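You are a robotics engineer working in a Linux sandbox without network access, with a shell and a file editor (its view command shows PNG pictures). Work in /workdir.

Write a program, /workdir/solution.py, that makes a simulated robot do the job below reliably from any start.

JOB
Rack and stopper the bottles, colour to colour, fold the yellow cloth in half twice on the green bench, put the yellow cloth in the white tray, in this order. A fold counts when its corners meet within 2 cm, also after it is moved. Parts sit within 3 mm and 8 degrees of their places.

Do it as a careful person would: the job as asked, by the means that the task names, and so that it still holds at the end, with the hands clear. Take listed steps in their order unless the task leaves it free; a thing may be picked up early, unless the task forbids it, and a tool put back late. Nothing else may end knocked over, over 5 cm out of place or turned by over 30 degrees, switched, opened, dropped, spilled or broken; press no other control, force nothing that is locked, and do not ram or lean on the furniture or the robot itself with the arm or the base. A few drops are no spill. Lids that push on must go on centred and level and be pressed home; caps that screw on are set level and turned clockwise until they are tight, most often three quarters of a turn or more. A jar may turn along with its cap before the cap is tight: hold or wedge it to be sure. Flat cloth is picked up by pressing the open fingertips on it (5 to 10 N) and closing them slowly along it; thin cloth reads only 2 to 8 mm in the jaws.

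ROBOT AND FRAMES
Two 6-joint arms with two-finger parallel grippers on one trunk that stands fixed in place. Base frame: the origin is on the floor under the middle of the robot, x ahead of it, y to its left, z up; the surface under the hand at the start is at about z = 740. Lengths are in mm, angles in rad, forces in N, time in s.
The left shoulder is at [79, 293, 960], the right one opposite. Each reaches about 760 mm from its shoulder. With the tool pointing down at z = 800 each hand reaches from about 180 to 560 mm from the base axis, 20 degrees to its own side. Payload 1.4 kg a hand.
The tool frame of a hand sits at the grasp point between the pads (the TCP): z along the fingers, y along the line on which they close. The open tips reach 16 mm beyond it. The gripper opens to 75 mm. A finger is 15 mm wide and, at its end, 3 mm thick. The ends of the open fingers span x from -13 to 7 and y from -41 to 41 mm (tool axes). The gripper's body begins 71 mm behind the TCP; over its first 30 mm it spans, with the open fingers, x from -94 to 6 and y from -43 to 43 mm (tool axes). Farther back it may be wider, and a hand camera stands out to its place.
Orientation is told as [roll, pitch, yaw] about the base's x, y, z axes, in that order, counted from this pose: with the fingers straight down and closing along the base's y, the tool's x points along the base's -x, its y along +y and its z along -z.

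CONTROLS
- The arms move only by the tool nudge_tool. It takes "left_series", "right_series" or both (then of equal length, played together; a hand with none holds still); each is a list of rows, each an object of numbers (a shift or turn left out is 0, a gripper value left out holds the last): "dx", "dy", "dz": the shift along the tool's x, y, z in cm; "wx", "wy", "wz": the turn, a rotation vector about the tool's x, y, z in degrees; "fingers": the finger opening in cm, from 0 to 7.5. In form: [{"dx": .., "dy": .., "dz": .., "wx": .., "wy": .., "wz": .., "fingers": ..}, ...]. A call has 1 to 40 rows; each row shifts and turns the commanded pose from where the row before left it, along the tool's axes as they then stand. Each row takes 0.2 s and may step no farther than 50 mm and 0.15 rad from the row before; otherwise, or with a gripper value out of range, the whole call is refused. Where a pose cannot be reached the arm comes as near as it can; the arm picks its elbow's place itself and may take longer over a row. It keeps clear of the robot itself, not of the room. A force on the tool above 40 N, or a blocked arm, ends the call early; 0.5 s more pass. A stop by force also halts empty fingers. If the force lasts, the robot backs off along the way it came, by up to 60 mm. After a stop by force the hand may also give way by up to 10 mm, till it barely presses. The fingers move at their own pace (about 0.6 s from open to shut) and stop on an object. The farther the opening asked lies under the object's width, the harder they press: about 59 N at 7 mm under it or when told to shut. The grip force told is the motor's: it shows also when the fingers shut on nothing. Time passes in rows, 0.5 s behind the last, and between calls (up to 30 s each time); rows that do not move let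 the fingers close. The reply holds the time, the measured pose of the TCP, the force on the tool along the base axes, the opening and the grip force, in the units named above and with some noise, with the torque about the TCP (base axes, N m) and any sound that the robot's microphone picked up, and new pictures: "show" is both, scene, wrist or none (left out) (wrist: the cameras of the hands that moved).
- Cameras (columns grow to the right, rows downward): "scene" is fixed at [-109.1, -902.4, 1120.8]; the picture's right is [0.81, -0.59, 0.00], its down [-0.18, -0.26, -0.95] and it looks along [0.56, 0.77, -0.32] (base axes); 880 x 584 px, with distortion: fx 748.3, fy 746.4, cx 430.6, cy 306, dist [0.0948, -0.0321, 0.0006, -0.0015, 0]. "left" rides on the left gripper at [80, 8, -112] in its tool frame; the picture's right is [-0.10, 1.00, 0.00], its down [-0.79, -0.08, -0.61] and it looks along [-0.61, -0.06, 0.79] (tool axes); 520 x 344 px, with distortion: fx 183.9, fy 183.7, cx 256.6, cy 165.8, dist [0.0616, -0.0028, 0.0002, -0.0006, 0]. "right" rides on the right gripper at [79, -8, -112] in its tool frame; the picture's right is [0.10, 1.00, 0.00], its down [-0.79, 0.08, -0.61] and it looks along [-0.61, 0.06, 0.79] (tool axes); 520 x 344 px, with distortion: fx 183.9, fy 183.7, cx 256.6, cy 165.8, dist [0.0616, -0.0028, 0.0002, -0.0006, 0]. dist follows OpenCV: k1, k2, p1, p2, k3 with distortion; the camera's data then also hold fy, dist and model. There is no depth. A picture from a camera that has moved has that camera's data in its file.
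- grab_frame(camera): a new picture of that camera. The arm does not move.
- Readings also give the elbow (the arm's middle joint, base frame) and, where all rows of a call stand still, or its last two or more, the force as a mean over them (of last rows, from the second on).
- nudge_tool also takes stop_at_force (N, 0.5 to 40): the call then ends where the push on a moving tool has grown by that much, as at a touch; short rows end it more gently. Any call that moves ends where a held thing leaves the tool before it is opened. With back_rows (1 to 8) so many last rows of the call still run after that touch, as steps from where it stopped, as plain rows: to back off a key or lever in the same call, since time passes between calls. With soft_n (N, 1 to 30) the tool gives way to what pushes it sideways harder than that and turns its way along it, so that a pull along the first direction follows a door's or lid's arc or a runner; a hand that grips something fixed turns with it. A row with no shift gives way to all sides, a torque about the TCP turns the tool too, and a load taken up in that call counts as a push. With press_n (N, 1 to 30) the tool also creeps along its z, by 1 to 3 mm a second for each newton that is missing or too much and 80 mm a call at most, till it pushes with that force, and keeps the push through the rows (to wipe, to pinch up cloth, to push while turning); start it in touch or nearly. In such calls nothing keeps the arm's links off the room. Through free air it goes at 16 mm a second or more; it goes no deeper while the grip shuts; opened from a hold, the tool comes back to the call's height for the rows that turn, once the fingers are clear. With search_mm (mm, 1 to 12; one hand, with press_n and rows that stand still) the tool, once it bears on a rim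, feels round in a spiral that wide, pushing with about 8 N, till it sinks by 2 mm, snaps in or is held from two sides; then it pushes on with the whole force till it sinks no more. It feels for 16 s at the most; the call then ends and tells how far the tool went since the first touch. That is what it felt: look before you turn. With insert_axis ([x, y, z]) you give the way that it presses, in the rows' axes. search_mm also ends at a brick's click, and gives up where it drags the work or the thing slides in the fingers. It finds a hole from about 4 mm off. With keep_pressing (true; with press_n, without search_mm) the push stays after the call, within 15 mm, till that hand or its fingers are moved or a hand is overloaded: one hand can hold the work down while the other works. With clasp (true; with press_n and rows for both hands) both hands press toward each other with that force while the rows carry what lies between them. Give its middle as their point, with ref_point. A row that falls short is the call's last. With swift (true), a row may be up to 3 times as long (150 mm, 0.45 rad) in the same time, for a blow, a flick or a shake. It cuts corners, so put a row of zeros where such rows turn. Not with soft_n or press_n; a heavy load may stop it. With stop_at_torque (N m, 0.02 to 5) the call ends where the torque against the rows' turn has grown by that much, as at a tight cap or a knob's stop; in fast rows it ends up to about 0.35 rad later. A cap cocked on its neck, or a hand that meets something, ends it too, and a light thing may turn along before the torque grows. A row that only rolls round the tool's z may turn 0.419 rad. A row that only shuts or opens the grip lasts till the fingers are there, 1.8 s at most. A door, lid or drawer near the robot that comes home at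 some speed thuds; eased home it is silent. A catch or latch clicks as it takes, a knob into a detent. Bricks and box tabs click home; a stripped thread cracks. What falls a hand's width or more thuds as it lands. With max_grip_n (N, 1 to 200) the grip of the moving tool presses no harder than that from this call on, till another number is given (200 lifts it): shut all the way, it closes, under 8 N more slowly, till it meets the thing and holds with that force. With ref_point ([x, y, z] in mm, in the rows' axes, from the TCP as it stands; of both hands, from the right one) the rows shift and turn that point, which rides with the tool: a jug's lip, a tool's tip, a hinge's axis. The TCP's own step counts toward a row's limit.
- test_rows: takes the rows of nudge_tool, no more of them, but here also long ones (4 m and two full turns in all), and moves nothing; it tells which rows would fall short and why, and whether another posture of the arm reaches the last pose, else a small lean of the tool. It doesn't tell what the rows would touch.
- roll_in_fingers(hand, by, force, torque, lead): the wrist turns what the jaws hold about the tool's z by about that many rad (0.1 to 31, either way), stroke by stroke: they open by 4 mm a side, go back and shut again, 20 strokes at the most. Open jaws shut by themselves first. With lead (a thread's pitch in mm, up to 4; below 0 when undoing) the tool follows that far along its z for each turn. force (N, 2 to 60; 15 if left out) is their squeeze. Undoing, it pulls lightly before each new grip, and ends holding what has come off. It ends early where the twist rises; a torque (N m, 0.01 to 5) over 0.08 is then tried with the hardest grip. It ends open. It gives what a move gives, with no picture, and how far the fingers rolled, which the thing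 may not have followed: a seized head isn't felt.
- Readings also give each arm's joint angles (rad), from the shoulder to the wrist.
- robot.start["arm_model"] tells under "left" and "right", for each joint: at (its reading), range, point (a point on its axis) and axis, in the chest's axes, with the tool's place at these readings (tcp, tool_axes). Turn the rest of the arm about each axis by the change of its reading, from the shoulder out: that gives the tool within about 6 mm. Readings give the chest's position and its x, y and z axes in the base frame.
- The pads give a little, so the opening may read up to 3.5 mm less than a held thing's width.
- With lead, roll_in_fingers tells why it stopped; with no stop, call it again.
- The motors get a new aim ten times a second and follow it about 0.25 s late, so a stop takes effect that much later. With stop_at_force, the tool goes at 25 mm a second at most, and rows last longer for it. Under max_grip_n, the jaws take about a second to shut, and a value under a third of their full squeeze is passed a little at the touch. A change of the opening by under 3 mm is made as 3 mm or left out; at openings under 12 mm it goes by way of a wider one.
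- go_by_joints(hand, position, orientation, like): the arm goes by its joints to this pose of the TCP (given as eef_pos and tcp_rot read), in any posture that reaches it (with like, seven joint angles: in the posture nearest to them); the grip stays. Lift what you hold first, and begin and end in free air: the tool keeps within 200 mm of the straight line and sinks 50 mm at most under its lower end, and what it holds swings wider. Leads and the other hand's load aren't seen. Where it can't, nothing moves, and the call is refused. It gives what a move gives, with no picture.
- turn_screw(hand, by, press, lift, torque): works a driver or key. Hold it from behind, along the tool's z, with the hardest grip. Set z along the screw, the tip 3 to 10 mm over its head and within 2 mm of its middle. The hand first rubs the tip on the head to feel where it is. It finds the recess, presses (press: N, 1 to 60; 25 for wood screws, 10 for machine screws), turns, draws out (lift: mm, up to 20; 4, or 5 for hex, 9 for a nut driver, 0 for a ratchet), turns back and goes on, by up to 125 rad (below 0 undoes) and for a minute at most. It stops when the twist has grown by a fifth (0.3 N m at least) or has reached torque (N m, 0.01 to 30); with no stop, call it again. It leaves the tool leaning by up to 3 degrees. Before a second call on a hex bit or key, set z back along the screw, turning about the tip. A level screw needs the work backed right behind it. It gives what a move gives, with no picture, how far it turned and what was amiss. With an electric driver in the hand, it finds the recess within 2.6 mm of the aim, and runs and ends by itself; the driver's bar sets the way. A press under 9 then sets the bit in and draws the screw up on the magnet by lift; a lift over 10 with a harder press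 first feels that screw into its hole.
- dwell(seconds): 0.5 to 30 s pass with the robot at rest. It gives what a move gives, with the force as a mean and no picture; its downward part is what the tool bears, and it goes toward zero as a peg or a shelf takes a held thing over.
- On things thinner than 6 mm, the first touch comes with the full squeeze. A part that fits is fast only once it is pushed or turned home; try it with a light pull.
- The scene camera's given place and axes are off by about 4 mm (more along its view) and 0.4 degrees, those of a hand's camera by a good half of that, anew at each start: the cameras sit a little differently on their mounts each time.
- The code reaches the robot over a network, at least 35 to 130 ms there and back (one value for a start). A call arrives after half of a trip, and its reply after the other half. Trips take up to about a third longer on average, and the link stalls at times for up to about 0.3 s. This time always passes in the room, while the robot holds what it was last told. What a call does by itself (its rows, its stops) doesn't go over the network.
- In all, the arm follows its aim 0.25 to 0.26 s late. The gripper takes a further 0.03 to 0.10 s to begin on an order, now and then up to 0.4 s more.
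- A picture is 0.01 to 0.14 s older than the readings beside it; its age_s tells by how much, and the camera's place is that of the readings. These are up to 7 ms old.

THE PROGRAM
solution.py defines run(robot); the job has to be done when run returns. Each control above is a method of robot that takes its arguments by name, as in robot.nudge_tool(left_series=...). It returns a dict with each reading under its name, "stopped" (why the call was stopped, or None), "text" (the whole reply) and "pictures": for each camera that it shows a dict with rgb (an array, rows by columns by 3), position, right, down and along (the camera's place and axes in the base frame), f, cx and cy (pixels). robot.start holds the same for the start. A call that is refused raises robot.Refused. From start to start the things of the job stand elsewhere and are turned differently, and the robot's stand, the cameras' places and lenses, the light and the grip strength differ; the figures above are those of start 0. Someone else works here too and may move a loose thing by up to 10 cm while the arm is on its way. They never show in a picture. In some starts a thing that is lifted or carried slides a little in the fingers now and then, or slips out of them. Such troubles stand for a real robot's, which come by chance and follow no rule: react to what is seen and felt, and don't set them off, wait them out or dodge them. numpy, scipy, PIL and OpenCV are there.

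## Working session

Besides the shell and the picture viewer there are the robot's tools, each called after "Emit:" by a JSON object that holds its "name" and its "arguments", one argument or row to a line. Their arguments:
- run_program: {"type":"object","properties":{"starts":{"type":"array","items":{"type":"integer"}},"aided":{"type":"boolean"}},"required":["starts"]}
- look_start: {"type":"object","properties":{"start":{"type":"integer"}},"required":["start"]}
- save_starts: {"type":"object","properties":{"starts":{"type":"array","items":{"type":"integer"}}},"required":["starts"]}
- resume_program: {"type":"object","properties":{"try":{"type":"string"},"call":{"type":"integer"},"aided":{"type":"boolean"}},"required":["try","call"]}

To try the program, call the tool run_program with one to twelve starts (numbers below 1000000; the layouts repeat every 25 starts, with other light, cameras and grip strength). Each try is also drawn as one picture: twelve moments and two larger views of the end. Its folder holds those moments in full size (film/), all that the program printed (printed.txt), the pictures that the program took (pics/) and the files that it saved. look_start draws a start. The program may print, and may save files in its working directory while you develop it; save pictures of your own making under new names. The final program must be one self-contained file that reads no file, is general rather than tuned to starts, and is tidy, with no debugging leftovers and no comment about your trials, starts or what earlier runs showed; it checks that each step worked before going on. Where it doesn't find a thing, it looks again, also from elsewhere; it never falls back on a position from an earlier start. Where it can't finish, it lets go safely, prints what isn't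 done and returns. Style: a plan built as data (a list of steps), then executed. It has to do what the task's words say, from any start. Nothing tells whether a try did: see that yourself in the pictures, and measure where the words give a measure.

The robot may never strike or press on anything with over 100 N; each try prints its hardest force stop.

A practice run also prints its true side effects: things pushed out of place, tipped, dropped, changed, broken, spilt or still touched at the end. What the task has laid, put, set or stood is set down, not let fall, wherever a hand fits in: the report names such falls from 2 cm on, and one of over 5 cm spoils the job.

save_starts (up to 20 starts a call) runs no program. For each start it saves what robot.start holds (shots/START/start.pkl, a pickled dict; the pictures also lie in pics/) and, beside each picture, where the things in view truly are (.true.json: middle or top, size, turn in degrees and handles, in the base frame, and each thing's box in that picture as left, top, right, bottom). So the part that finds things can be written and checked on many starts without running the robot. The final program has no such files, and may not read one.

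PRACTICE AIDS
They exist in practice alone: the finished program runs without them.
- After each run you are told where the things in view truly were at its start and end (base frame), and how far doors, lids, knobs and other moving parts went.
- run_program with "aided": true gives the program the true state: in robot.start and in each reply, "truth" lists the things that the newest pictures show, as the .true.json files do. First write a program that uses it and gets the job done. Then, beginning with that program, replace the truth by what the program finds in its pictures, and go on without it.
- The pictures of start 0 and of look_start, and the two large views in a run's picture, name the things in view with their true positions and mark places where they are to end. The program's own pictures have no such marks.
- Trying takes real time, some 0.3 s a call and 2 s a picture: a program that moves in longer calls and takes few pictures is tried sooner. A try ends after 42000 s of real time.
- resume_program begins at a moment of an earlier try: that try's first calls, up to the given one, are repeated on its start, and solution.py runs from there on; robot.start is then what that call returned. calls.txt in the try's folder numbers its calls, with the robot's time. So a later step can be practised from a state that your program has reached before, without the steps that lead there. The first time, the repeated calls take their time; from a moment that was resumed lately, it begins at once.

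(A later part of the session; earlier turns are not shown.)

```bash
cd /workdir/dev; cat m5_bottles.py m6_cloth.py hooks.py c1.py e3.py
```

```text
# ---------------------------------------------------------------- bottles and stoppers

CAMERA_PLACE, CAMERA_RADIUS = np.array([80.0, 0.0, -112.0]), 24.0
PAD = np.array([0.0, 0.0, 9.0])


def survey(cell, wanted):
    """Look over the bench from one place after another until the wanted things are found."""
    arm, world = cell.left, cell.world
    stations = [(400, 260), (460, 200), (460, 340), (390, 400), (390, 120), (470, 130), (330, 200), (430, 30)]
    cell.rise(arm, BENCH + 170)
    for thing in wanted:
        thing.sightings = 0
    for x, y in stations:
        cell.move(arm, pose([x, y, BENCH + 185], aim(22, arm.heading_to([x, y]))), fingers=75)
        cell.look(arm)
        if all(thing.sightings >= 2 for thing in wanted):
            return
    if not all(thing.known for thing in wanted):
        raise Trouble("cannot find the " + ", ".join(thing.name for thing in wanted if not thing.known))


def clearance(world, tool, width, spared):
    """How far the camera, its stalk and the fingers stay from the standing things."""
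    balls = [(CAMERA_PLACE, CAMERA_RADIUS), ((45, 0, -112), 12), ((10, 0, -100), 12)]
    for side in (-1, 1):
        balls += [((0, side * (width / 2 + 2), 10), 6), ((-8, side * (width / 2 + 4), -12), 12),
                  ((-8, side * (width / 2 + 10), -42), 15), ((-35, side * (width / 2 + 5), -45), 15)]
    centres, radii = apply(tool, [ball[0] for ball in balls]), np.array([ball[1] for ball in balls])
    least = 100.0
    for thing in world.things.values():
        if thing.known and not thing.held and thing not in spared:
            for radius, top in thing.SOLIDS[thing.kind]:
                across = np.linalg.norm((centres - thing.foot)[:, :2], axis=1) - radius
                above = centres[:, 2] - thing.foot[2] - top
                least = min(least, np.min(np.hypot(np.maximum(across, 0), np.maximum(above, 0)) - radii))
    return least


def best_hold(cell, arm, thing, height, opening):
    """Tool axes to take a standing thing at this height: in reach, clear of the rest, and steep."""
    spot, choices = thing.foot + UP * height, []
    for swing in (0, -15, 15, -30, 30, -45, 45, -60, 60):
        for tilt in range(5, 50, 5):
            axes = aim(tilt, arm.heading_to(spot) + swing)
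            tool = pose(spot - axes @ PAD, axes)
            free = clearance(cell.world, tool, opening, [thing])
            cost = tilt + 0.2 * abs(swing) + 3 * max(0, 14 - free)
            choices.append((cost, tool))
    for _, tool in sorted(choices, key=lambda choice: choice[0]):
        if min(arm.room(tool), arm.room(shifted(tool, UP * 75))) > 12:
            return tool[:3, :3]
    raise Trouble(f"the {thing.name} is out of reach")


HOLDS = {"bottle": dict(height=29.0, opening=66.0, width=2 * BOTTLE_RADIUS, force=25),
         "stopper": dict(height=23.0, opening=40.0, width=2 * HEAD_RADIUS, force=25)}


def pick(cell, thing):
    """Take a standing bottle or stopper between the pads."""
    arm, world, hold = cell.left, cell.world, HOLDS[thing.kind]

    def grasp(rise=0.0):
        return pose(thing.foot + UP * (hold["height"] + rise) - axes @ PAD, axes)

    for _ in range(5):
        axes, aimed = best_hold(cell, arm, thing, hold["height"], hold["opening"]), thing.foot
        cell.rise(arm, BENCH + 140)
        back = unit(axes[:, 0] * [1, 1, 0]) * 25
        cell.move(arm, shifted(grasp(), back + UP * (BENCH + 140 - grasp()[2, 3])), fingers=hold["opening"])
        cell.look(arm)
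        if not thing.seen:
            survey(cell, [thing])
        elif np.linalg.norm(thing.foot - aimed) < 8:
            aimed = thing.foot
            cell.move(arm, grasp(55 if thing.kind == "bottle" else 35), step=20)
            cell.look(arm)
            if thing.seen and np.linalg.norm(thing.foot - aimed) < 4:
                break
    else:
        raise Trouble(f"cannot get over the {thing.name}")
    cell.move(arm, grasp(8), grasp(2), step=12)
    cell.look(arm)
    cell.settle(arm, grasp(), PAD)
    cell.grip([arm], 0, rows=5, max_grip_n=hold["force"])
    if abs(arm.width - hold["width"] + 1) > 4:
        raise Trouble(f"the fingers read {arm.width:.0f} mm on the {thing.name}")
    frame = inverse(arm.pose) @ thing.frame
    frame[1, 3] -= apply(frame, UP * hold["height"])[1]
    arm.load, thing.held = Load(thing, frame), True
    cell.look(arm)


def holding(arm):
    return arm.load is not None and abs(arm.width - HOLDS[arm.load.thing.kind]["width"] + 1) < 4


def upright_at(arm, foot, heading):
    """The tool's pose that puts the held thing upright with its foot here."""
    axis = arm.load.frame[:3, 2]
    axes = aim(np.degrees(np.arctan2(-axis[0], -axis[2])), heading)
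    axes = turn(np.cross(axes @ axis, UP)) @ axes
    return pose(foot - axes @ arm.load.frame[:3, 3], axes)


def held_foot(arm):
    return apply(arm.pose, arm.load.frame[:3, 3])


def mouth_of(seat):
    return seat.foot + UP * (RING_TOP if seat.kind == "ring" else BOTTLE_TOP)


def line_up(cell, arm, seat, heading, above, tolerance):
    """Bring the held thing over the mouth of its seat, by sight."""
    for _ in range(4):
        cell.look(arm)
        if not holding(arm):
            raise Trouble(f"the {arm.load.thing.name} slipped out")
        miss = mouth_of(seat) + UP * above - held_foot(arm)
        if np.linalg.norm(miss * [1, 1, 0.3]) < tolerance:
            return
        goal = upright_at(arm, mouth_of(seat) + UP * above, heading)
        if np.linalg.norm(miss) > 4:
            cell.move(arm, goal, step=8)
        cell.settle(arm, goal, arm.load.frame[:3, 3], 0.7 * tolerance)


def seat(cell, thing, place):
    """Carry the held thing to its ring or bottle and lower it in."""
    arm = cell.left
    depth = RING_TOP - RING_FLOOR if thing.kind == "bottle" else HEAD_LOW
    heading = arm.heading_to(place.foot)
    carry = BENCH + (58 if thing.kind == "bottle" else 112)
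    cell.move(arm, shifted(arm.pose, UP * 16), step=6)
    cell.move(arm, shifted(arm.pose, UP * (carry - held_foot(arm)[2])), step=20)
    over = np.r_[place.foot[:2], carry]
    cell.move(arm, upright_at(arm, over + unit((thing.foot - over) * [1, 0, 0]) * 55, heading),
              upright_at(arm, over, heading), step=22)
    line_up(cell, arm, place, heading, carry - mouth_of(place)[2], 3)
    for _ in range(5):
        line_up(cell, arm, place, heading, 5, 0.8)
        cell.move(arm, shifted(arm.pose, UP * (mouth_of(place)[2] - 7 - held_foot(arm)[2])), step=3, free=False)
        if held_foot(arm)[2] < mouth_of(place)[2] - 3.5:
            break
        cell.look(arm)
        cell.move(arm, shifted(arm.pose, UP * 6), step=4)
    else:
        raise Trouble(f"the {thing.name} does not go in")
    cell.move(arm, shifted(arm.pose, UP * (mouth_of(place)[2] - depth - 10 - held_foot(arm)[2])), step=4, free=False)
    cell.look(arm)
    cell.move(arm, arm.pose, free=False)
    cell.grip([arm], HOLDS[thing.kind]["width"] + 16, rows=3)
    arm.load, thing.held, thing.seat, place.guest = None, False, place, thing
    cell.world.put(thing, mouth_of(place) - UP * depth, 1.0, 0.3)
    cell.move(arm, shifted(arm.pose, UP * 10), step=5)
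    cell.look(arm)
    cell.rise(arm, BENCH + 150, step=20)


# ---------------------------------------------------------------- the cloth

TIP = np.array([5.0, 0.0, 16.0])
PINCH_OPENING, SCOOP_OPENING, SIDE_INSET, HEM_INSET = 42.0, 36.0, 20.0, 44.0
EVERYTHING = ("ring", "bottle", "stopper", "tray", "corner")


def tip_at(point, height, tilt, heading, roll=0.0, tip=TIP):
    """The tool's pose with its fingertips over a point, this high over the bench."""
    axes = aim(tilt, heading, roll)
    return pose(np.r_[point[:2], BENCH + height] - axes @ tip, axes)


def tip_of(arm):
    return apply(arm.pose, TIP)


def least_tilt(arm, poses_for):
    """The steepest lean of the fingers at which the arm reaches all the poses."""
    for tilt in range(10, 45, 5):
        if all(arm.room(goal) > 14 for goal in poses_for(tilt)):
            return tilt
    raise Trouble(f"the cloth is out of the {arm.side} arm's reach")


def cloth_size(world):
    """The cloth's depth away from the robot and its width."""
    near_right, far_right, far_left, near_left = world.cloth
    return (np.linalg.norm(far_right + far_left - near_right - near_left) / 2,
            np.linalg.norm(near_left + far_left - near_right - far_right) / 2)


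def cloth_heading(world):
    near_right, far_right, far_left, near_left = world.cloth
    return bearing(near_left + far_left - near_right - far_right) - 90


def find_tray(cell):
    """Find the white tray and look at it from several sides, which also tells how the right arm is off."""
    arm, tray = cell.right, cell.world["white tray"]
    cell.rise(arm, BENCH + 170)
    for y in (-380, -260, -480, -140):
        cell.move(arm, pose([400, y, BENCH + 210], aim(12, 0)), fingers=75)
        cell.look(arm, EVERYTHING)
        if tray.seen:
            break
    else:
        raise Trouble("cannot find the white tray")
    for back, left, height, tilt, heading in ((110, -50, 150, 5, 40), (50, 70, 170, 20, -40), (120, 100, 190, 15, 15)):
        goal = pose(tray.foot + [-back, left, height], aim(tilt, heading))
        if arm.room(goal) > 8:
            cell.move(arm, goal)
            cell.look(arm, EVERYTHING)


def find_cloth(cell, arm, near, looks=2):
    """Look at the cloth, whose near edge is thought to be at this point, until each corner was seen."""
    world = cell.world
    for corner in world.corners:
        corner.sightings = 0
    cell.rise(arm, BENCH + 170)
    for ahead, aside in ((20, 0.3), (-10, 0), (50, 0.15), (-40, 0.45), (80, 0), (20, -0.15), (-70, 0.2), (20, 0.6)):
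        spot = np.array([max(near[0] + ahead, 255), near[1] + aside * (arm.base[1] - near[1]), BENCH + 190])
        goal = pose(spot, aim(20, 0, -np.clip((arm.base[1] - spot[1]) / 25, -15, 15)))
        if arm.room(goal) > 8:
            cell.move(arm, goal, fingers=12)
            rim = cell.look(arm, EVERYTHING).cloth_rim()[0]
            if all(corner.sightings >= looks for corner in world.corners):
                return
            if len(rim):
                near = rim[:, 0].min(), (rim[:, 1].min() + rim[:, 1].max()) / 2
    if not all(corner.sightings for corner in world.corners):
        raise Trouble("cannot find the corners of the cloth")


def press_on(cell, spots, tilts, force):
    """Set the open fingertips on the cloth and press; spots() tells each hand's point and heading."""
    world, arms = cell.world, list(tilts)
    drift = {arm: np.zeros(2) for arm in arms}

    def goals(height, roll=0):
        return {arm: tip_at(point - drift[arm], height, tilts[arm], heading, -roll * np.sin(np.radians(heading)))
                for arm, (point, heading) in spots().items() if arm in arms}

    for height, roll in ((130, 15), (70, 5), (30, 0)):
        cell.move_both(goals(height, roll), fingers=PINCH_OPENING)
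        cell.look_both(arms, EVERYTHING)
    for attempt in range(8):
        cell.move_both(goals(10), step=10)
        cell.move_both(goals(1), step=4, free=False)
        cell.push(arms, force)
        for arm in arms:
            world.touch(arm, TIP, BENCH + 1.5, 1.5)
        cell.look_both(arms, ["corner"])
        misses = {arm: tip_of(arm)[:2] - point for arm, (point, _) in spots().items()}
        arms = [arm for arm in arms if abs(misses[arm] @ arm.pose[:2, 1]) > 1.8 + 0.2 * attempt
                or np.linalg.norm(misses[arm]) > 7]
        if not arms:
            return cell.push(list(tilts), force)
        for arm in arms:
            drift[arm] += 0.6 * misses[arm]
        cell.push(arms, 0)
        cell.move_both({arm: shifted(arm.pose, UP * 25) for arm in arms}, step=10)
    raise Trouble("cannot set the fingers on the middle of the cloth")


def closing(opening):
    """Openings that shut the fingers slowly."""
    return [*np.linspace(opening, 12, int((opening - 12) / 3.3) + 1)[1:], 6, 0]


def pinch(cell, arms):
    """Gather a ridge of cloth between the pressing fingers."""
    rows = [row for width in closing(PINCH_OPENING) for row in ({"fingers": width / 10, "dz": 0.001}, {"dz": -0.001})]
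    cell.send({arm: rows + [{}, {}] for arm in arms}, max_grip_n=200)


def fold_lengthwise(cell):
    """With both hands, lift the cloth by its middle line and lay it down with the crease toward the robot."""
    world, left, right = cell.world, cell.left, cell.right

    def spots():
        near_right, far_right, far_left, near_left = world.cloth
        heading = cloth_heading(world)
        inward = SIDE_INSET * toward(heading + 90)
        return {left: ((near_left + far_left) / 2 - inward, heading - 90),
                right: ((near_right + far_right) / 2 + inward, heading + 90)}

    def course(arm, point, heading, tilt):
        side = 1 if arm is left else -1
        y = world.cloth[:, 1].mean() + side * span / 2
        return [tip_at(point, 30, tilt, heading), tip_at(point, 100, tilt, heading, 12 * side)] + [
            tip_at((x, y), height, tilt, -90 * side, roll * side) for x, height, roll in
            ((505, 160, 20), (505, 160, 20), (490, 132, 20), (440, 122, 20), (380, 90, 15), (290, 10, 0))]

    span = cloth_size(world)[1] - 2 * SIDE_INSET
    tilts = {arm: least_tilt(arm, lambda tilt: course(arm, *spot, tilt)) for arm, spot in spots().items()}
    press_on(cell, spots, tilts, 6)
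    before, headings = world.cloth, {arm: heading for arm, (_, heading) in spots().items()}
    span = np.linalg.norm(tip_of(left) - tip_of(right))
    courses = {arm: course(arm, tip_of(arm), headings[arm], tilts[arm]) for arm in tilts}
    pinch(cell, tilts)
    world.forget_cloth([corner.place[2] - BENCH for corner in world.corners])
    cell.look_both(tilts, ["corner"])
    print("RESULT pinch 1", (world.cloth - before).round(1).tolist(), left.width, right.width)
    cell.push(tilts, 0)
    cell.trace([dict(zip(courses, station)) for station in zip(*courses.values())])
    cell.grip(tilts, 24)
    world.forget_cloth((5, 3, 3, 5))
    cell.move_both({arm: shifted(arm.pose, UP * 100) for arm in tilts}, step=12)
    cell.look_both(tilts, ["corner"])
    cell.park(left, right)


def fold_across(cell):
    """With the right hand, lift the doubled cloth by its middle and lay it down with the crease to the right."""
    world, arm = cell.world, cell.right

    def spots():
        heading = cloth_heading(world)
        return {arm: (world.cloth[1:3].mean(0) - HEM_INSET * toward(heading), heading)}

    def course(point, heading, tilt):
        return [tip_at(point, 30, tilt, heading), tip_at(point + [0, 20], 120, tilt, heading, 10)] + [
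            tip_at(point + [0, y], height, tilt, 0, 30) for y, height in
            ((70, 185), (110, 180), (100, 158), (-15, 135), (-135, 12))]

    tilt = least_tilt(arm, lambda tilt: course(*spots()[arm], tilt))
    press_on(cell, spots, {arm: tilt}, 7)
    before, stations = world.cloth, course(tip_of(arm)[:2], cloth_heading(world), tilt)
    pinch(cell, [arm])
    world.forget_cloth([corner.place[2] - BENCH for corner in world.corners])
    cell.look(arm, ["corner"])
    print("RESULT pinch 2", (world.cloth - before)[1:3].round(1).tolist(), arm.width, tilt)
    cell.push([arm], 0)
    cell.trace([{arm: station} for station in stations], step=9)
    print("RESULT laid", spread())
    cell.grip([arm], 24)
    world.forget_cloth((12, 9, 5, 7))
    cell.move(arm, shifted(arm.pose, UP * 100), step=12)


def scoop(cell, arm, foot, heading, tilt):
    """Slide the lower finger under the raised crease and shut the upper one on it."""
    def lower_tip(width):
        return TIP - [0, width / 2 + 3, 0]

    def at(back, height, width=SCOOP_OPENING):
        return tip_at(foot - back * toward(heading + 90), height, tilt, heading, 35, lower_tip(width))

    cell.move(arm, at(24, 50), fingers=SCOOP_OPENING)
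    cell.move(arm, at(24, 8), step=10)
    cell.move(arm, at(24, 0), step=4, free=False)
    cell.push([arm], 3)
    print("RESULT touch", apply(arm.pose, lower_tip(SCOOP_OPENING)))
    cell.world.touch(arm, lower_tip(SCOOP_OPENING), BENCH, 0.5)
    cell.push([arm], 0)
    cell.move(arm, at(24, 8), step=4)
    cell.move(arm, at(17, 4), at(0, 2.7), step=4, free=False)
    print("RESULT slid", apply(arm.pose, lower_tip(SCOOP_OPENING)), foot, arm.force)
    widths = closing(SCOOP_OPENING)
    postures, leads = arm.plan([at(0, 4 - 2 * width / SCOOP_OPENING, width) for width in widths for _ in range(2)])
    rows, arm.lead = arm.rows_to(postures, leads), leads[-1]
    for row, width in zip(rows[::2], widths):
        row["fingers"] = width / 10
    cell.send({arm: rows + [{}, {}]}, max_grip_n=200)


def lay_in_tray(cell):
    """Take the folded cloth by its crease and draw it over the rim into the tray."""
    world, arm, tray = cell.world, cell.right, cell.world["white tray"]
    near_right, far_right = world.cloth[:2]
    heading = bearing(far_right - near_right)
    foot = far_right - HEM_INSET * toward(heading) + 8 * toward(heading + 90)
    along = (np.degrees(tray.place[3]) + 45) % 90 - 45
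    middle = tray.foot[:2] + (60 - HEM_INSET) * toward(along)

    def course(tilt):
        return [tip_at(foot, 40, tilt, heading, 35), tip_at(foot + [0, 50], 120, tilt, heading, 30)] + [
            tip_at(middle + y * toward(along + 90) - x * toward(along), height, tilt, along, roll) for x, y, height, roll in
            ((80, 240, 178, 25), (0, 215, 178, 25), (0, 190, 165, 25), (0, 100, 145, 20), (0, 20, 95, 15), (0, -75, 20, 15))]

    tilt = least_tilt(arm, course)
    scoop(cell, arm, foot, heading, tilt)
    print("RESULT scoop", heading, arm.width, tilt, spread())
    cell.trace([{arm: station} for station in course(tilt)[:4]], step=12)
    print("RESULT hang", spread())
    cell.trace([{arm: station} for station in course(tilt)[4:]], step=9)
    cell.grip([arm], 26)
    world.forget_cloth((13, 13, 8, 8))
    cell.move(arm, shifted(arm.pose, UP * 60), step=12)


# ---- development only
import pickle, time, copy, sys, traceback, json
np.set_printoptions(suppress=True, linewidth=220, precision=1)
LOG = []; T0 = time.time()
def _caller():
    f = sys._getframe(2); names = []
    while f and len(names) < 5:
        n = f.f_code.co_name
        if n not in ('send', 'glide', '_send', '<listcomp>', 'run', 'main', '_observe') and not n.startswith('_'): names.append('%s:%d' % (n, f.f_lineno) if names else n)
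        if n == 'run': break
        f = f.f_back
    return '<'.join(names[:3])
TRUE = {}; VERBOSE = [True]
def truth_list(r):
    t = r.get('truth') or []
    if isinstance(t, dict): t = [x for v in t.values() for x in (v if isinstance(v, list) else [v])]
    return [x for x in t if isinstance(x, dict) and 'name' in x]
def true_corners():
    t = TRUE['cloth']; return np.array(t['own_corners'], float)
def spread():
    if 'cloth' not in TRUE: return ''
    C = true_corners(); return 'at %s rel %s FAR %.0f' % (C[3].astype(int), str((C - C[3])[:3].astype(int).tolist()).replace(' ', ''), max(np.linalg.norm(a - b) for a in C for b in C))
def snap(cell, *arms):
    cell.send({arm: [{}] for arm in arms}, show='both'); freeze(cell)
_send0 = Cell.send
NCALL = [0]
def _send(self, rows, **o):
    NCALL[0] += 1
    try: ok = _send0(self, rows, **o)
    except Trouble:
        print('#%d TROUBLE' % NCALL[0], [a.pose[:3, 3] for a in rows], [l for l in self.reply['text'].split('\n') if 'reach' in l]); raise
    r = self.reply
    s = '#%d %.0fs %s' % (NCALL[0], r['time'], _caller())
    for a in rows:
        z = a.pose[:3, 2]
        s += ' %s%s t%.0f w%.1f F%s' % (a.side[0].upper(), a.pose[:3, 3], np.degrees(np.arccos(-z[2])), a.width, a.force.round())
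        if a.load: s += ' foot%s' % held_foot(a)
    if r['stopped']: s += ' STOPPED ' + str(r['stopped'])
    extra = [l for l in r['text'].split('\n') if not l.startswith(('left_', 'right_', 'time', 'chest', 'left joints', 'right joints'))]
    print(s, ' | '.join(extra)[:300])
    for t in truth_list(r):
        if t['name'] == 'yellow cloth':
            TRUE['cloth'] = t
            key = 'own_corners'
            line_ = '   CLOTH %s %s' % (np.array(t[key]).round().astype(int).tolist(), {k: v for k, v in t.items() if k not in (key, 'name', 'box', 'boxes', 'seen in')} if VERBOSE[0] else '')
            if line_ != TRUE.get('last'): print(line_[:600])
            TRUE['last'] = line_; VERBOSE[0] = False; break
    LOG.append(('send', NCALL[0], {k: v for k, v in r.items() if k != 'pictures'}, {a.side: (a.pose, a.command) for a in self.arms.values()}, r.get('pictures', {}) if o.get('show') == 'both' else {}))
    freeze(self)
    return ok
Cell.send = _send
_observe0 = World.observe
def _all(o): return dict(o.things, **{c.name: c for c in o.corners})
def _plain(o):
    return dict(state=o.state.copy(), cover=o.cover.copy(), mounted=[a.side for a in o.mounted], last={a.side: v for a, v in o.last.items()},
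        things={n: {k: (v.name if isinstance(v, Thing) else copy.deepcopy(v)) for k, v in vars(t).items() if k != 'place'} for n, t in _all(o).items()},
        arms={s: dict(q=a.q, read=a.read, width=a.width, load=a.load and (a.load.thing.name, a.load.frame.copy(), a.load.cover.copy())) for s, a in o.arms.items()})
def _observe(self, arm, picture, *a, **k):
    LOG.append(('look', NCALL[0], arm.side, picture, _plain(self), a))
    before = arm.pose; v = _observe0(self, arm, picture, *a, **k); g = gap(before, arm.pose)
    print('   seen', ''.join('X' if t.seen else '.' for t in self.things.values()), ' '.join(('%s%s' % ('*' * c.seen, (c.foot - [0, 0, BENCH]).round().astype(int))) if c.known else '-' for c in self.corners) if a and 'corner' in a[0] else '', 'corr', g[:3], np.degrees(g[3:]),
          ('load %s%s %s ax %s' % (arm.load.seen, ' SLID' * arm.load.slid, arm.load.frame[:3, 3], np.degrees((arm.pose @ arm.load.frame)[:2, 2]))) if arm.load else '')
    return v
World.observe = _observe
FROZEN = {}
def freeze(cell):
    d = _plain(cell.world)
    d['armvars'] = {s: copy.deepcopy({k: v for k, v in vars(a).items() if k not in ('error', 'load')}) for s, a in cell.arms.items()}
    d['true'] = dict(TRUE); d['n'] = NCALL[0]
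    FROZEN[NCALL[0]] = d
def thaw(robot):
    import base64, zlib
    p, start = pickle.loads(zlib.decompress(base64.b64decode(SNAPSHOT)))
    class R0: pass
    r0 = R0(); r0.start = start; cell = Cell(r0); cell.robot = robot; cell.reply = robot.start; W = cell.world; arms = cell.arms
    W.state[:] = p['state']; W.cover = p['cover'].copy(); W.mounted = {arms[s] for s in p['mounted']}; W.last = {arms[s]: v for s, v in p['last'].items()}
    for n, d in p['things'].items():
        for k, v in d.items(): setattr(_all(W)[n], k, W[v] if k in ('seat', 'guest') and v else v)
    for s, a in arms.items():
        vars(a).update(p['armvars'][s]); d = p['arms'][s]
        if d['load']: a.load = Load(W[d['load'][0]], d['load'][1].copy()); a.load.cover = d['load'][2].copy()
    TRUE.update(p['true']); NCALL[0] = p['n']; LOG[0] = ('start', 0, start)
    return cell
for _name in ('glide', 'grip', 'look_both', 'settle'):
    def _wrap(f):
        def _g(self, *a, **k):
            freeze(self); r = f(self, *a, **k); freeze(self); return r
        return _g
    setattr(Cell, _name, _wrap(getattr(Cell, _name)))
def run(robot):
    LOG.append(('start', 0, robot.start))
    try: main(robot)
    except Exception: traceback.print_exc(file=sys.stdout)
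    finally:
        pickle.dump(LOG, open('log.pkl', 'wb')); pickle.dump(FROZEN, open('frozen.pkl', 'wb')); print('real time %.0f' % (time.time() - T0))
        print('\n' * 3000)
def prepare(robot):
    cell = Cell(robot); W = cell.world; L, R = cell.left, cell.right
    cell.park(L, R)
    survey(cell, [t for t in W.things.values() if t.kind != 'tray'])
    find_cloth(cell, L, W['blue ring'].foot[:2] + [-70, -320], 1); cell.park(L)
    find_tray(cell); cell.park(R)
    print('RESULT flat', cloth_size(W), cloth_heading(W), W['white tray'].place)
    return cell
def main(robot):
    cell = prepare(robot); W = cell.world; L, R = cell.left, cell.right
    fold_lengthwise(cell)
    find_cloth(cell, R, W.cloth[[0, 3]].mean(0), 1)
    print('RESULT half', cloth_size(W), cloth_heading(W), spread())
    cell.move(L, pose([230, 480, BENCH + 200], aim(10, 30))); fold_across(cell)
    find_cloth(cell, R, tip_of(R)[:2] + [-75, 80])
    print('RESULT quarter', cloth_size(W), cloth_heading(W), spread())
    lay_in_tray(cell); cell.park(R); snap(cell, R)
    print('RESULT end', spread())
def main(robot):
    cell = Cell(robot); W = cell.world
    cell.park(cell.left, cell.right)
    survey(cell, [t for t in W.things.values() if t.kind != 'tray'])
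    for kind, to in (('bottle', 'ring'), ('stopper', 'bottle')):
        for c in COLOURS:
            print('=====', c, kind, W[c + ' ' + kind].place, W[c + ' ' + to].place)
            pick(cell, W[c + ' ' + kind]); seat(cell, W[c + ' ' + kind], W[c + ' ' + to])
```

View /workdir/start0/pics/000_scene.png

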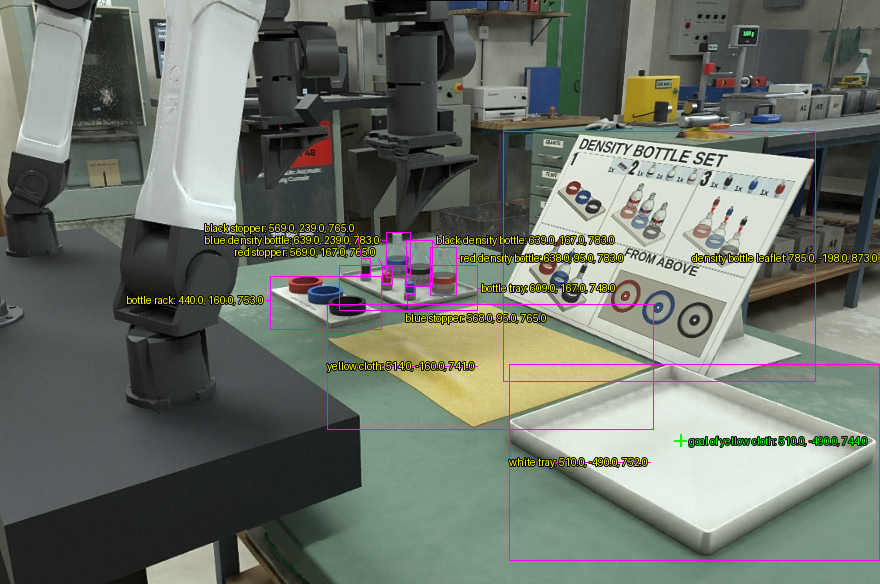

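```bash
cd /workdir; ls runs/005_start5 runs/005_start5/film | head -40; cat shots/0/pics/*scene*.true.json | head -c 3500; echo; cat dev/dbg.py dev/sh.py dev/raw.py dev/ed.py dev/two.py
```

```text
runs/005_start5:
calls.txt
film
film.png
log.pkl
pics
printed.txt
solution.py

runs/005_start5/film:
00_0s.png
01_25s.png
02_50s.png
03_68s.png
04_90s.png
05_113s.png
06_143s.png
07_178s.png
08_222s.png
09_261s.png
10_323s.png
11_396s.png
{"time_s": 0.0, "things": [{"name": "bottle rack", "centre": [440.0, 160.0, 753.0], "size": [216.0, 90.0, 26.0], "yaw": -90.0, "tilt": 0, "foot_top_z": [740.0, 766.0], "box": [270, 276, 381, 329]}, {"name": "red density bottle", "centre": [638.0, 95.0, 783.0], "size": [45.0, 45.0, 78.0], "yaw": -90.0, "tilt": 0, "foot_top_z": [744.0, 822.0], "box": [430, 247, 456, 295]}, {"name": "red stopper", "centre": [569.0, 167.0, 765.0], "size": [17.0, 17.0, 42.0], "yaw": -90.0, "tilt": 0, "foot_top_z": [744.0, 786.0], "box": [382, 266, 392, 284]}, {"name": "blue density bottle", "centre": [639.0, 239.0, 783.0], "size": [45.0, 45.0, 78.0], "yaw": -90.0, "tilt": 0, "foot_top_z": [744.0, 822.0], "box": [386, 232, 410, 277]}, {"name": "blue stopper", "centre": [568.0, 95.0, 765.0], "size": [17.0, 17.0, 42.0], "yaw": -90.0, "tilt": 0, "foot_top_z": [744.0, 786.0], "box": [405, 275, 415, 294]}, {"name": "black density bottle", "centre": [639.0, 167.0, 783.0], "size": [45.0, 45.0, 78.0], "yaw": -90.0, "tilt": 0, "foot_top_z": [744.0, 822.0], "box": [406, 240, 432, 286]}, {"name": "black stopper", "centre": [569.0, 239.0, 765.0], "size": [17.0, 17.0, 42.0], "yaw": -90.0, "tilt": 0, "foot_top_z": [744.0, 786.0], "box": [361, 258, 370, 274]}, {"name": "yellow cloth", "centre": [514.0, -160.0, 741.0], "corners": [[662.0, 10.0, 741.0], [364.0, 6.0, 746.0], [367.0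, -326.0, 741.0], [664.0, -329.0, 742.0]], "top_z": 752.0, "own_corners": [[367.0, -326.0, 741.0], [664.0, -329.0, 742.0], [662.0, 10.0, 741.0], [364.0, 6.0, 746.0]], "lies_open": 1.0, "box": [327, 304, 653, 429]}, {"name": "green bench", "top": [520.0, -160.0, 740.0], "size": [1260.0, 780.0], "yaw": -90.0}, {"name": "cloth tray", "top": [510.0, -490.0, 744.0], "size": [234.0, 264.0], "yaw": -90.0}, {"name": "bottle tray", "centre": [609.0, 167.0, 748.0], "size": [230.0, 150.0, 16.0], "yaw": -90.0, "tilt": 0, "foot_top_z": [740.0, 756.0], "box": [339, 265, 477, 310]}, {"name": "white tray", "centre": [510.0, -490.0, 752.0], "size": [240.0, 270.0, 25.0], "yaw": -90.0, "tilt": 0, "foot_top_z": [740.0, 765.0], "box": [509, 364, 879, 560]}, {"name": "density bottle leaflet", "centre": [785.0, -198.0, 873.0], "size": [420.0, 193.0, 265.0], "yaw": -95.0, "tilt": 0, "foot_top_z": [740.0, 1005.0], "box": [503, 131, 815, 381]}]}
import sys,pickle,glob,os,time,json
sys.path.insert(0,'/workdir/dev')
for f in sorted(glob.glob('/workdir/dev/m[0-9]_*.py')): exec(compile(open(f).read(),f,'exec'))
np.set_printoptions(suppress=True,linewidth=200,precision=2)
def overlay(world,view,Z=2,extra=()):
    I=cv2.resize(np.clip(view.rgb,0,255).astype(np.uint8),None,fx=Z,fy=Z,interpolation=cv2.INTER_CUBIC)
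    px=lambda q:tuple(np.clip((q+.5)*Z-.5,-9999,9999).round().astype(int))
    cs,_=cv2.findContours(cv2.resize(view.hidden,None,fx=Z,fy=Z,interpolation=cv2.INTER_NEAREST),cv2.RETR_LIST,cv2.CHAIN_APPROX_NONE); cv2.drawContours(I,cs,-1,(0,200,200),1)
    for t in world.things.values():
        if t.known and not t.held:
            P,_=world.outline(view,t)
            for q in view.project(P): cv2.circle(I,px(q),1,(0,255,0) if t.seen else (255,0,255),-1)
    for a in world.arms.values():
        if a.load:
            P,_=world.outline(view,a.load.thing,a.pose@a.load.frame)
            for q in view.project(P): cv2.circle(I,px(q),1,(255,255,0),-1)
    for c in world.corners:
        if c.known: cv2.circle(I,px(view.project(c.foot)),4,(255,0,0) if c.seen else (255,0,255),1)
    for P in extra:
        for q in view.project(P): cv2.circle(I,px(q),2,(255,0,0),-1)
    return I
def sheet(ims,cols,name='/workdir/pics/a.png'):
    h=max(i.shape[0] for i in ims); w=max(i.shape[1] for i in ims); rows=(len(ims)+cols-1)//cols
    S=np.zeros((h*rows,w*cols,3),np.uint8)
    for k,i in enumerate(ims): S[k//cols*h:k//cols*h+i.shape[0],k%cols*w:k%cols*w+i.shape[1]]=i
    cv2.imwrite(name,S[...,::-1])
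def truthmap(tr):
    T={t['name']:t for t in tr}; out={}
    for i,c in enumerate(['black','blue','red']):
        if 'bottle rack' in T: out[c+' ring']=np.array(T['bottle rack']['centre'][:2])+[5,(i-1)*72]
        if c+' density bottle' in T: out[c+' bottle']=np.array(T[c+' density bottle']['centre'][:2])
        if c+' stopper' in T: out[c+' stopper']=np.array(T[c+' stopper']['centre'][:2])
    if 'cloth tray' in T: out['white tray']=np.array(T['cloth tray']['top'][:2])
    return out
def lastrun(): return sorted(glob.glob('/workdir/runs/*'))[-1]
def restore(L,e):
    """world as it was before look entry e"""
    arms={s:Arm(s,L[0][2]) for s in SIDES}; W=World(arms); p=e[4]
    W.state[:]=p['state']; W.cover=p['cover'].copy(); W.mounted={arms[s] for s in p['mounted']}; W.last={arms[s]:v for s,v in p['last'].items()}
    for n,d in p['things'].items():
        for k,v in d.items(): setattr(dict(W.things,**{c.name:c for c in W.corners})[n],k,W[v] if k in('seat','guest') and v else v)
    for s,d in p['arms'].items():
        a=arms[s]; a.q,a.read,a.width=d['q'],d['read'],d['width']
        if d['load']: a.load=Load(W[d['load'][0]],d['load'][1].copy()); a.load.cover=d['load'][2].copy()
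    return W
def show(run,calls,cols=2,Z=1.25,crop=None):
    L=pickle.load(open(run+'/log.pkl','rb')); ims=[]
    for e in L:
        if e[0]=='look' and e[1] in calls:
            W=restore(L,e); v=W.observe(W.arms[e[2]],e[3],*e[5]); I=overlay(W,v,Z)
            if crop: I=np.ascontiguousarray(I[int(crop[1]*Z):int(crop[3]*Z),int(crop[0]*Z):int(crop[2]*Z)])
            cv2.putText(I,str(e[1]),(4,18),0,.6,(255,255,0),2); ims.append(I)
    sheet(ims,cols)
from dbg import *
import argparse
p=argparse.ArgumentParser(); p.add_argument('calls',type=int,nargs='+'); p.add_argument('-r'); p.add_argument('-z',type=float,default=1.25); p.add_argument('-c',type=int,default=2); p.add_argument('-k',type=int,nargs=4)
a=p.parse_args(); show(glob.glob('/workdir/runs/%s*'%a.r)[0] if a.r else lastrun(),a.calls,a.c,a.z,a.k)
from dbg import *
import argparse
p=argparse.ArgumentParser(); p.add_argument('calls',type=int,nargs='+'); p.add_argument('-r'); p.add_argument('-z',type=float,default=1); p.add_argument('-c',type=int,default=3); p.add_argument('-k',type=int,nargs=4); p.add_argument('-m',default='left')
a=p.parse_args(); run=glob.glob('/workdir/runs/%s*'%a.r)[0] if a.r else lastrun()
L=pickle.load(open(run+'/log.pkl','rb')); ims=[]
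for n in a.calls:
  for m in a.m.split(','):
    for e in L:
        pic=e[4].get(m) if e[0]=='send' else e[3] if e[0]=='look' and e[2]==m else None
        if e[1]==n and pic is not None:
            I=np.array(pic['rgb'])
            if a.k: I=I[a.k[1]:a.k[3],a.k[0]:a.k[2]]
            I=cv2.resize(I,None,fx=a.z,fy=a.z,interpolation=cv2.INTER_CUBIC); cv2.putText(I,'%d %s'%(n,m[0]),(4,18),0,.6,(255,0,0),2); ims.append(I); break
sheet(ims,a.c)
def sub(f,a,b,n=1):
    s=open(f).read(); assert s.count(a)>=1,(f,a); open(f,'w').write(s.replace(a,b) if n==0 else s.replace(a,b,n))
def between(f,a,b,new):
    s=open(f).read(); i=s.index(a); j=s.index(b,i+1) if b else len(s); open(f,'w').write(s[:i]+new+s[j:])
"""two.py run 'wrist calls' cam 'scene calls' [crop]"""
from dbg import *
run=glob.glob('/workdir/runs/%s*'%sys.argv[1])[0]; L=pickle.load(open(run+'/log.pkl','rb'))
def get(n,m):
    for e in L:
        pic=e[4].get(m) if e[0]=='send' else e[3] if e[0]=='look' and e[2]==m else None
        if e[1]==n and pic is not None: return np.array(pic['rgb'])
ims=[]; k=[int(v) for v in sys.argv[4].split()] if len(sys.argv)>4 else [0,0,880,584]
for n in map(int,sys.argv[2].split()):
    for m in sys.argv[3].split(','):
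        I=get(n,m)
        if I is None: continue
        if m=='scene': I=cv2.resize(I[k[1]:k[3],k[0]:k[2]],(520,344),interpolation=cv2.INTER_AREA)
        I=np.ascontiguousarray(I); cv2.putText(I,'%d %s'%(n,m[0]),(4,18),0,.6,(255,0,0),2); ims.append(cv2.resize(I,None,fx=.75,fy=.75,interpolation=cv2.INTER_AREA))
sheet(ims,4)
```

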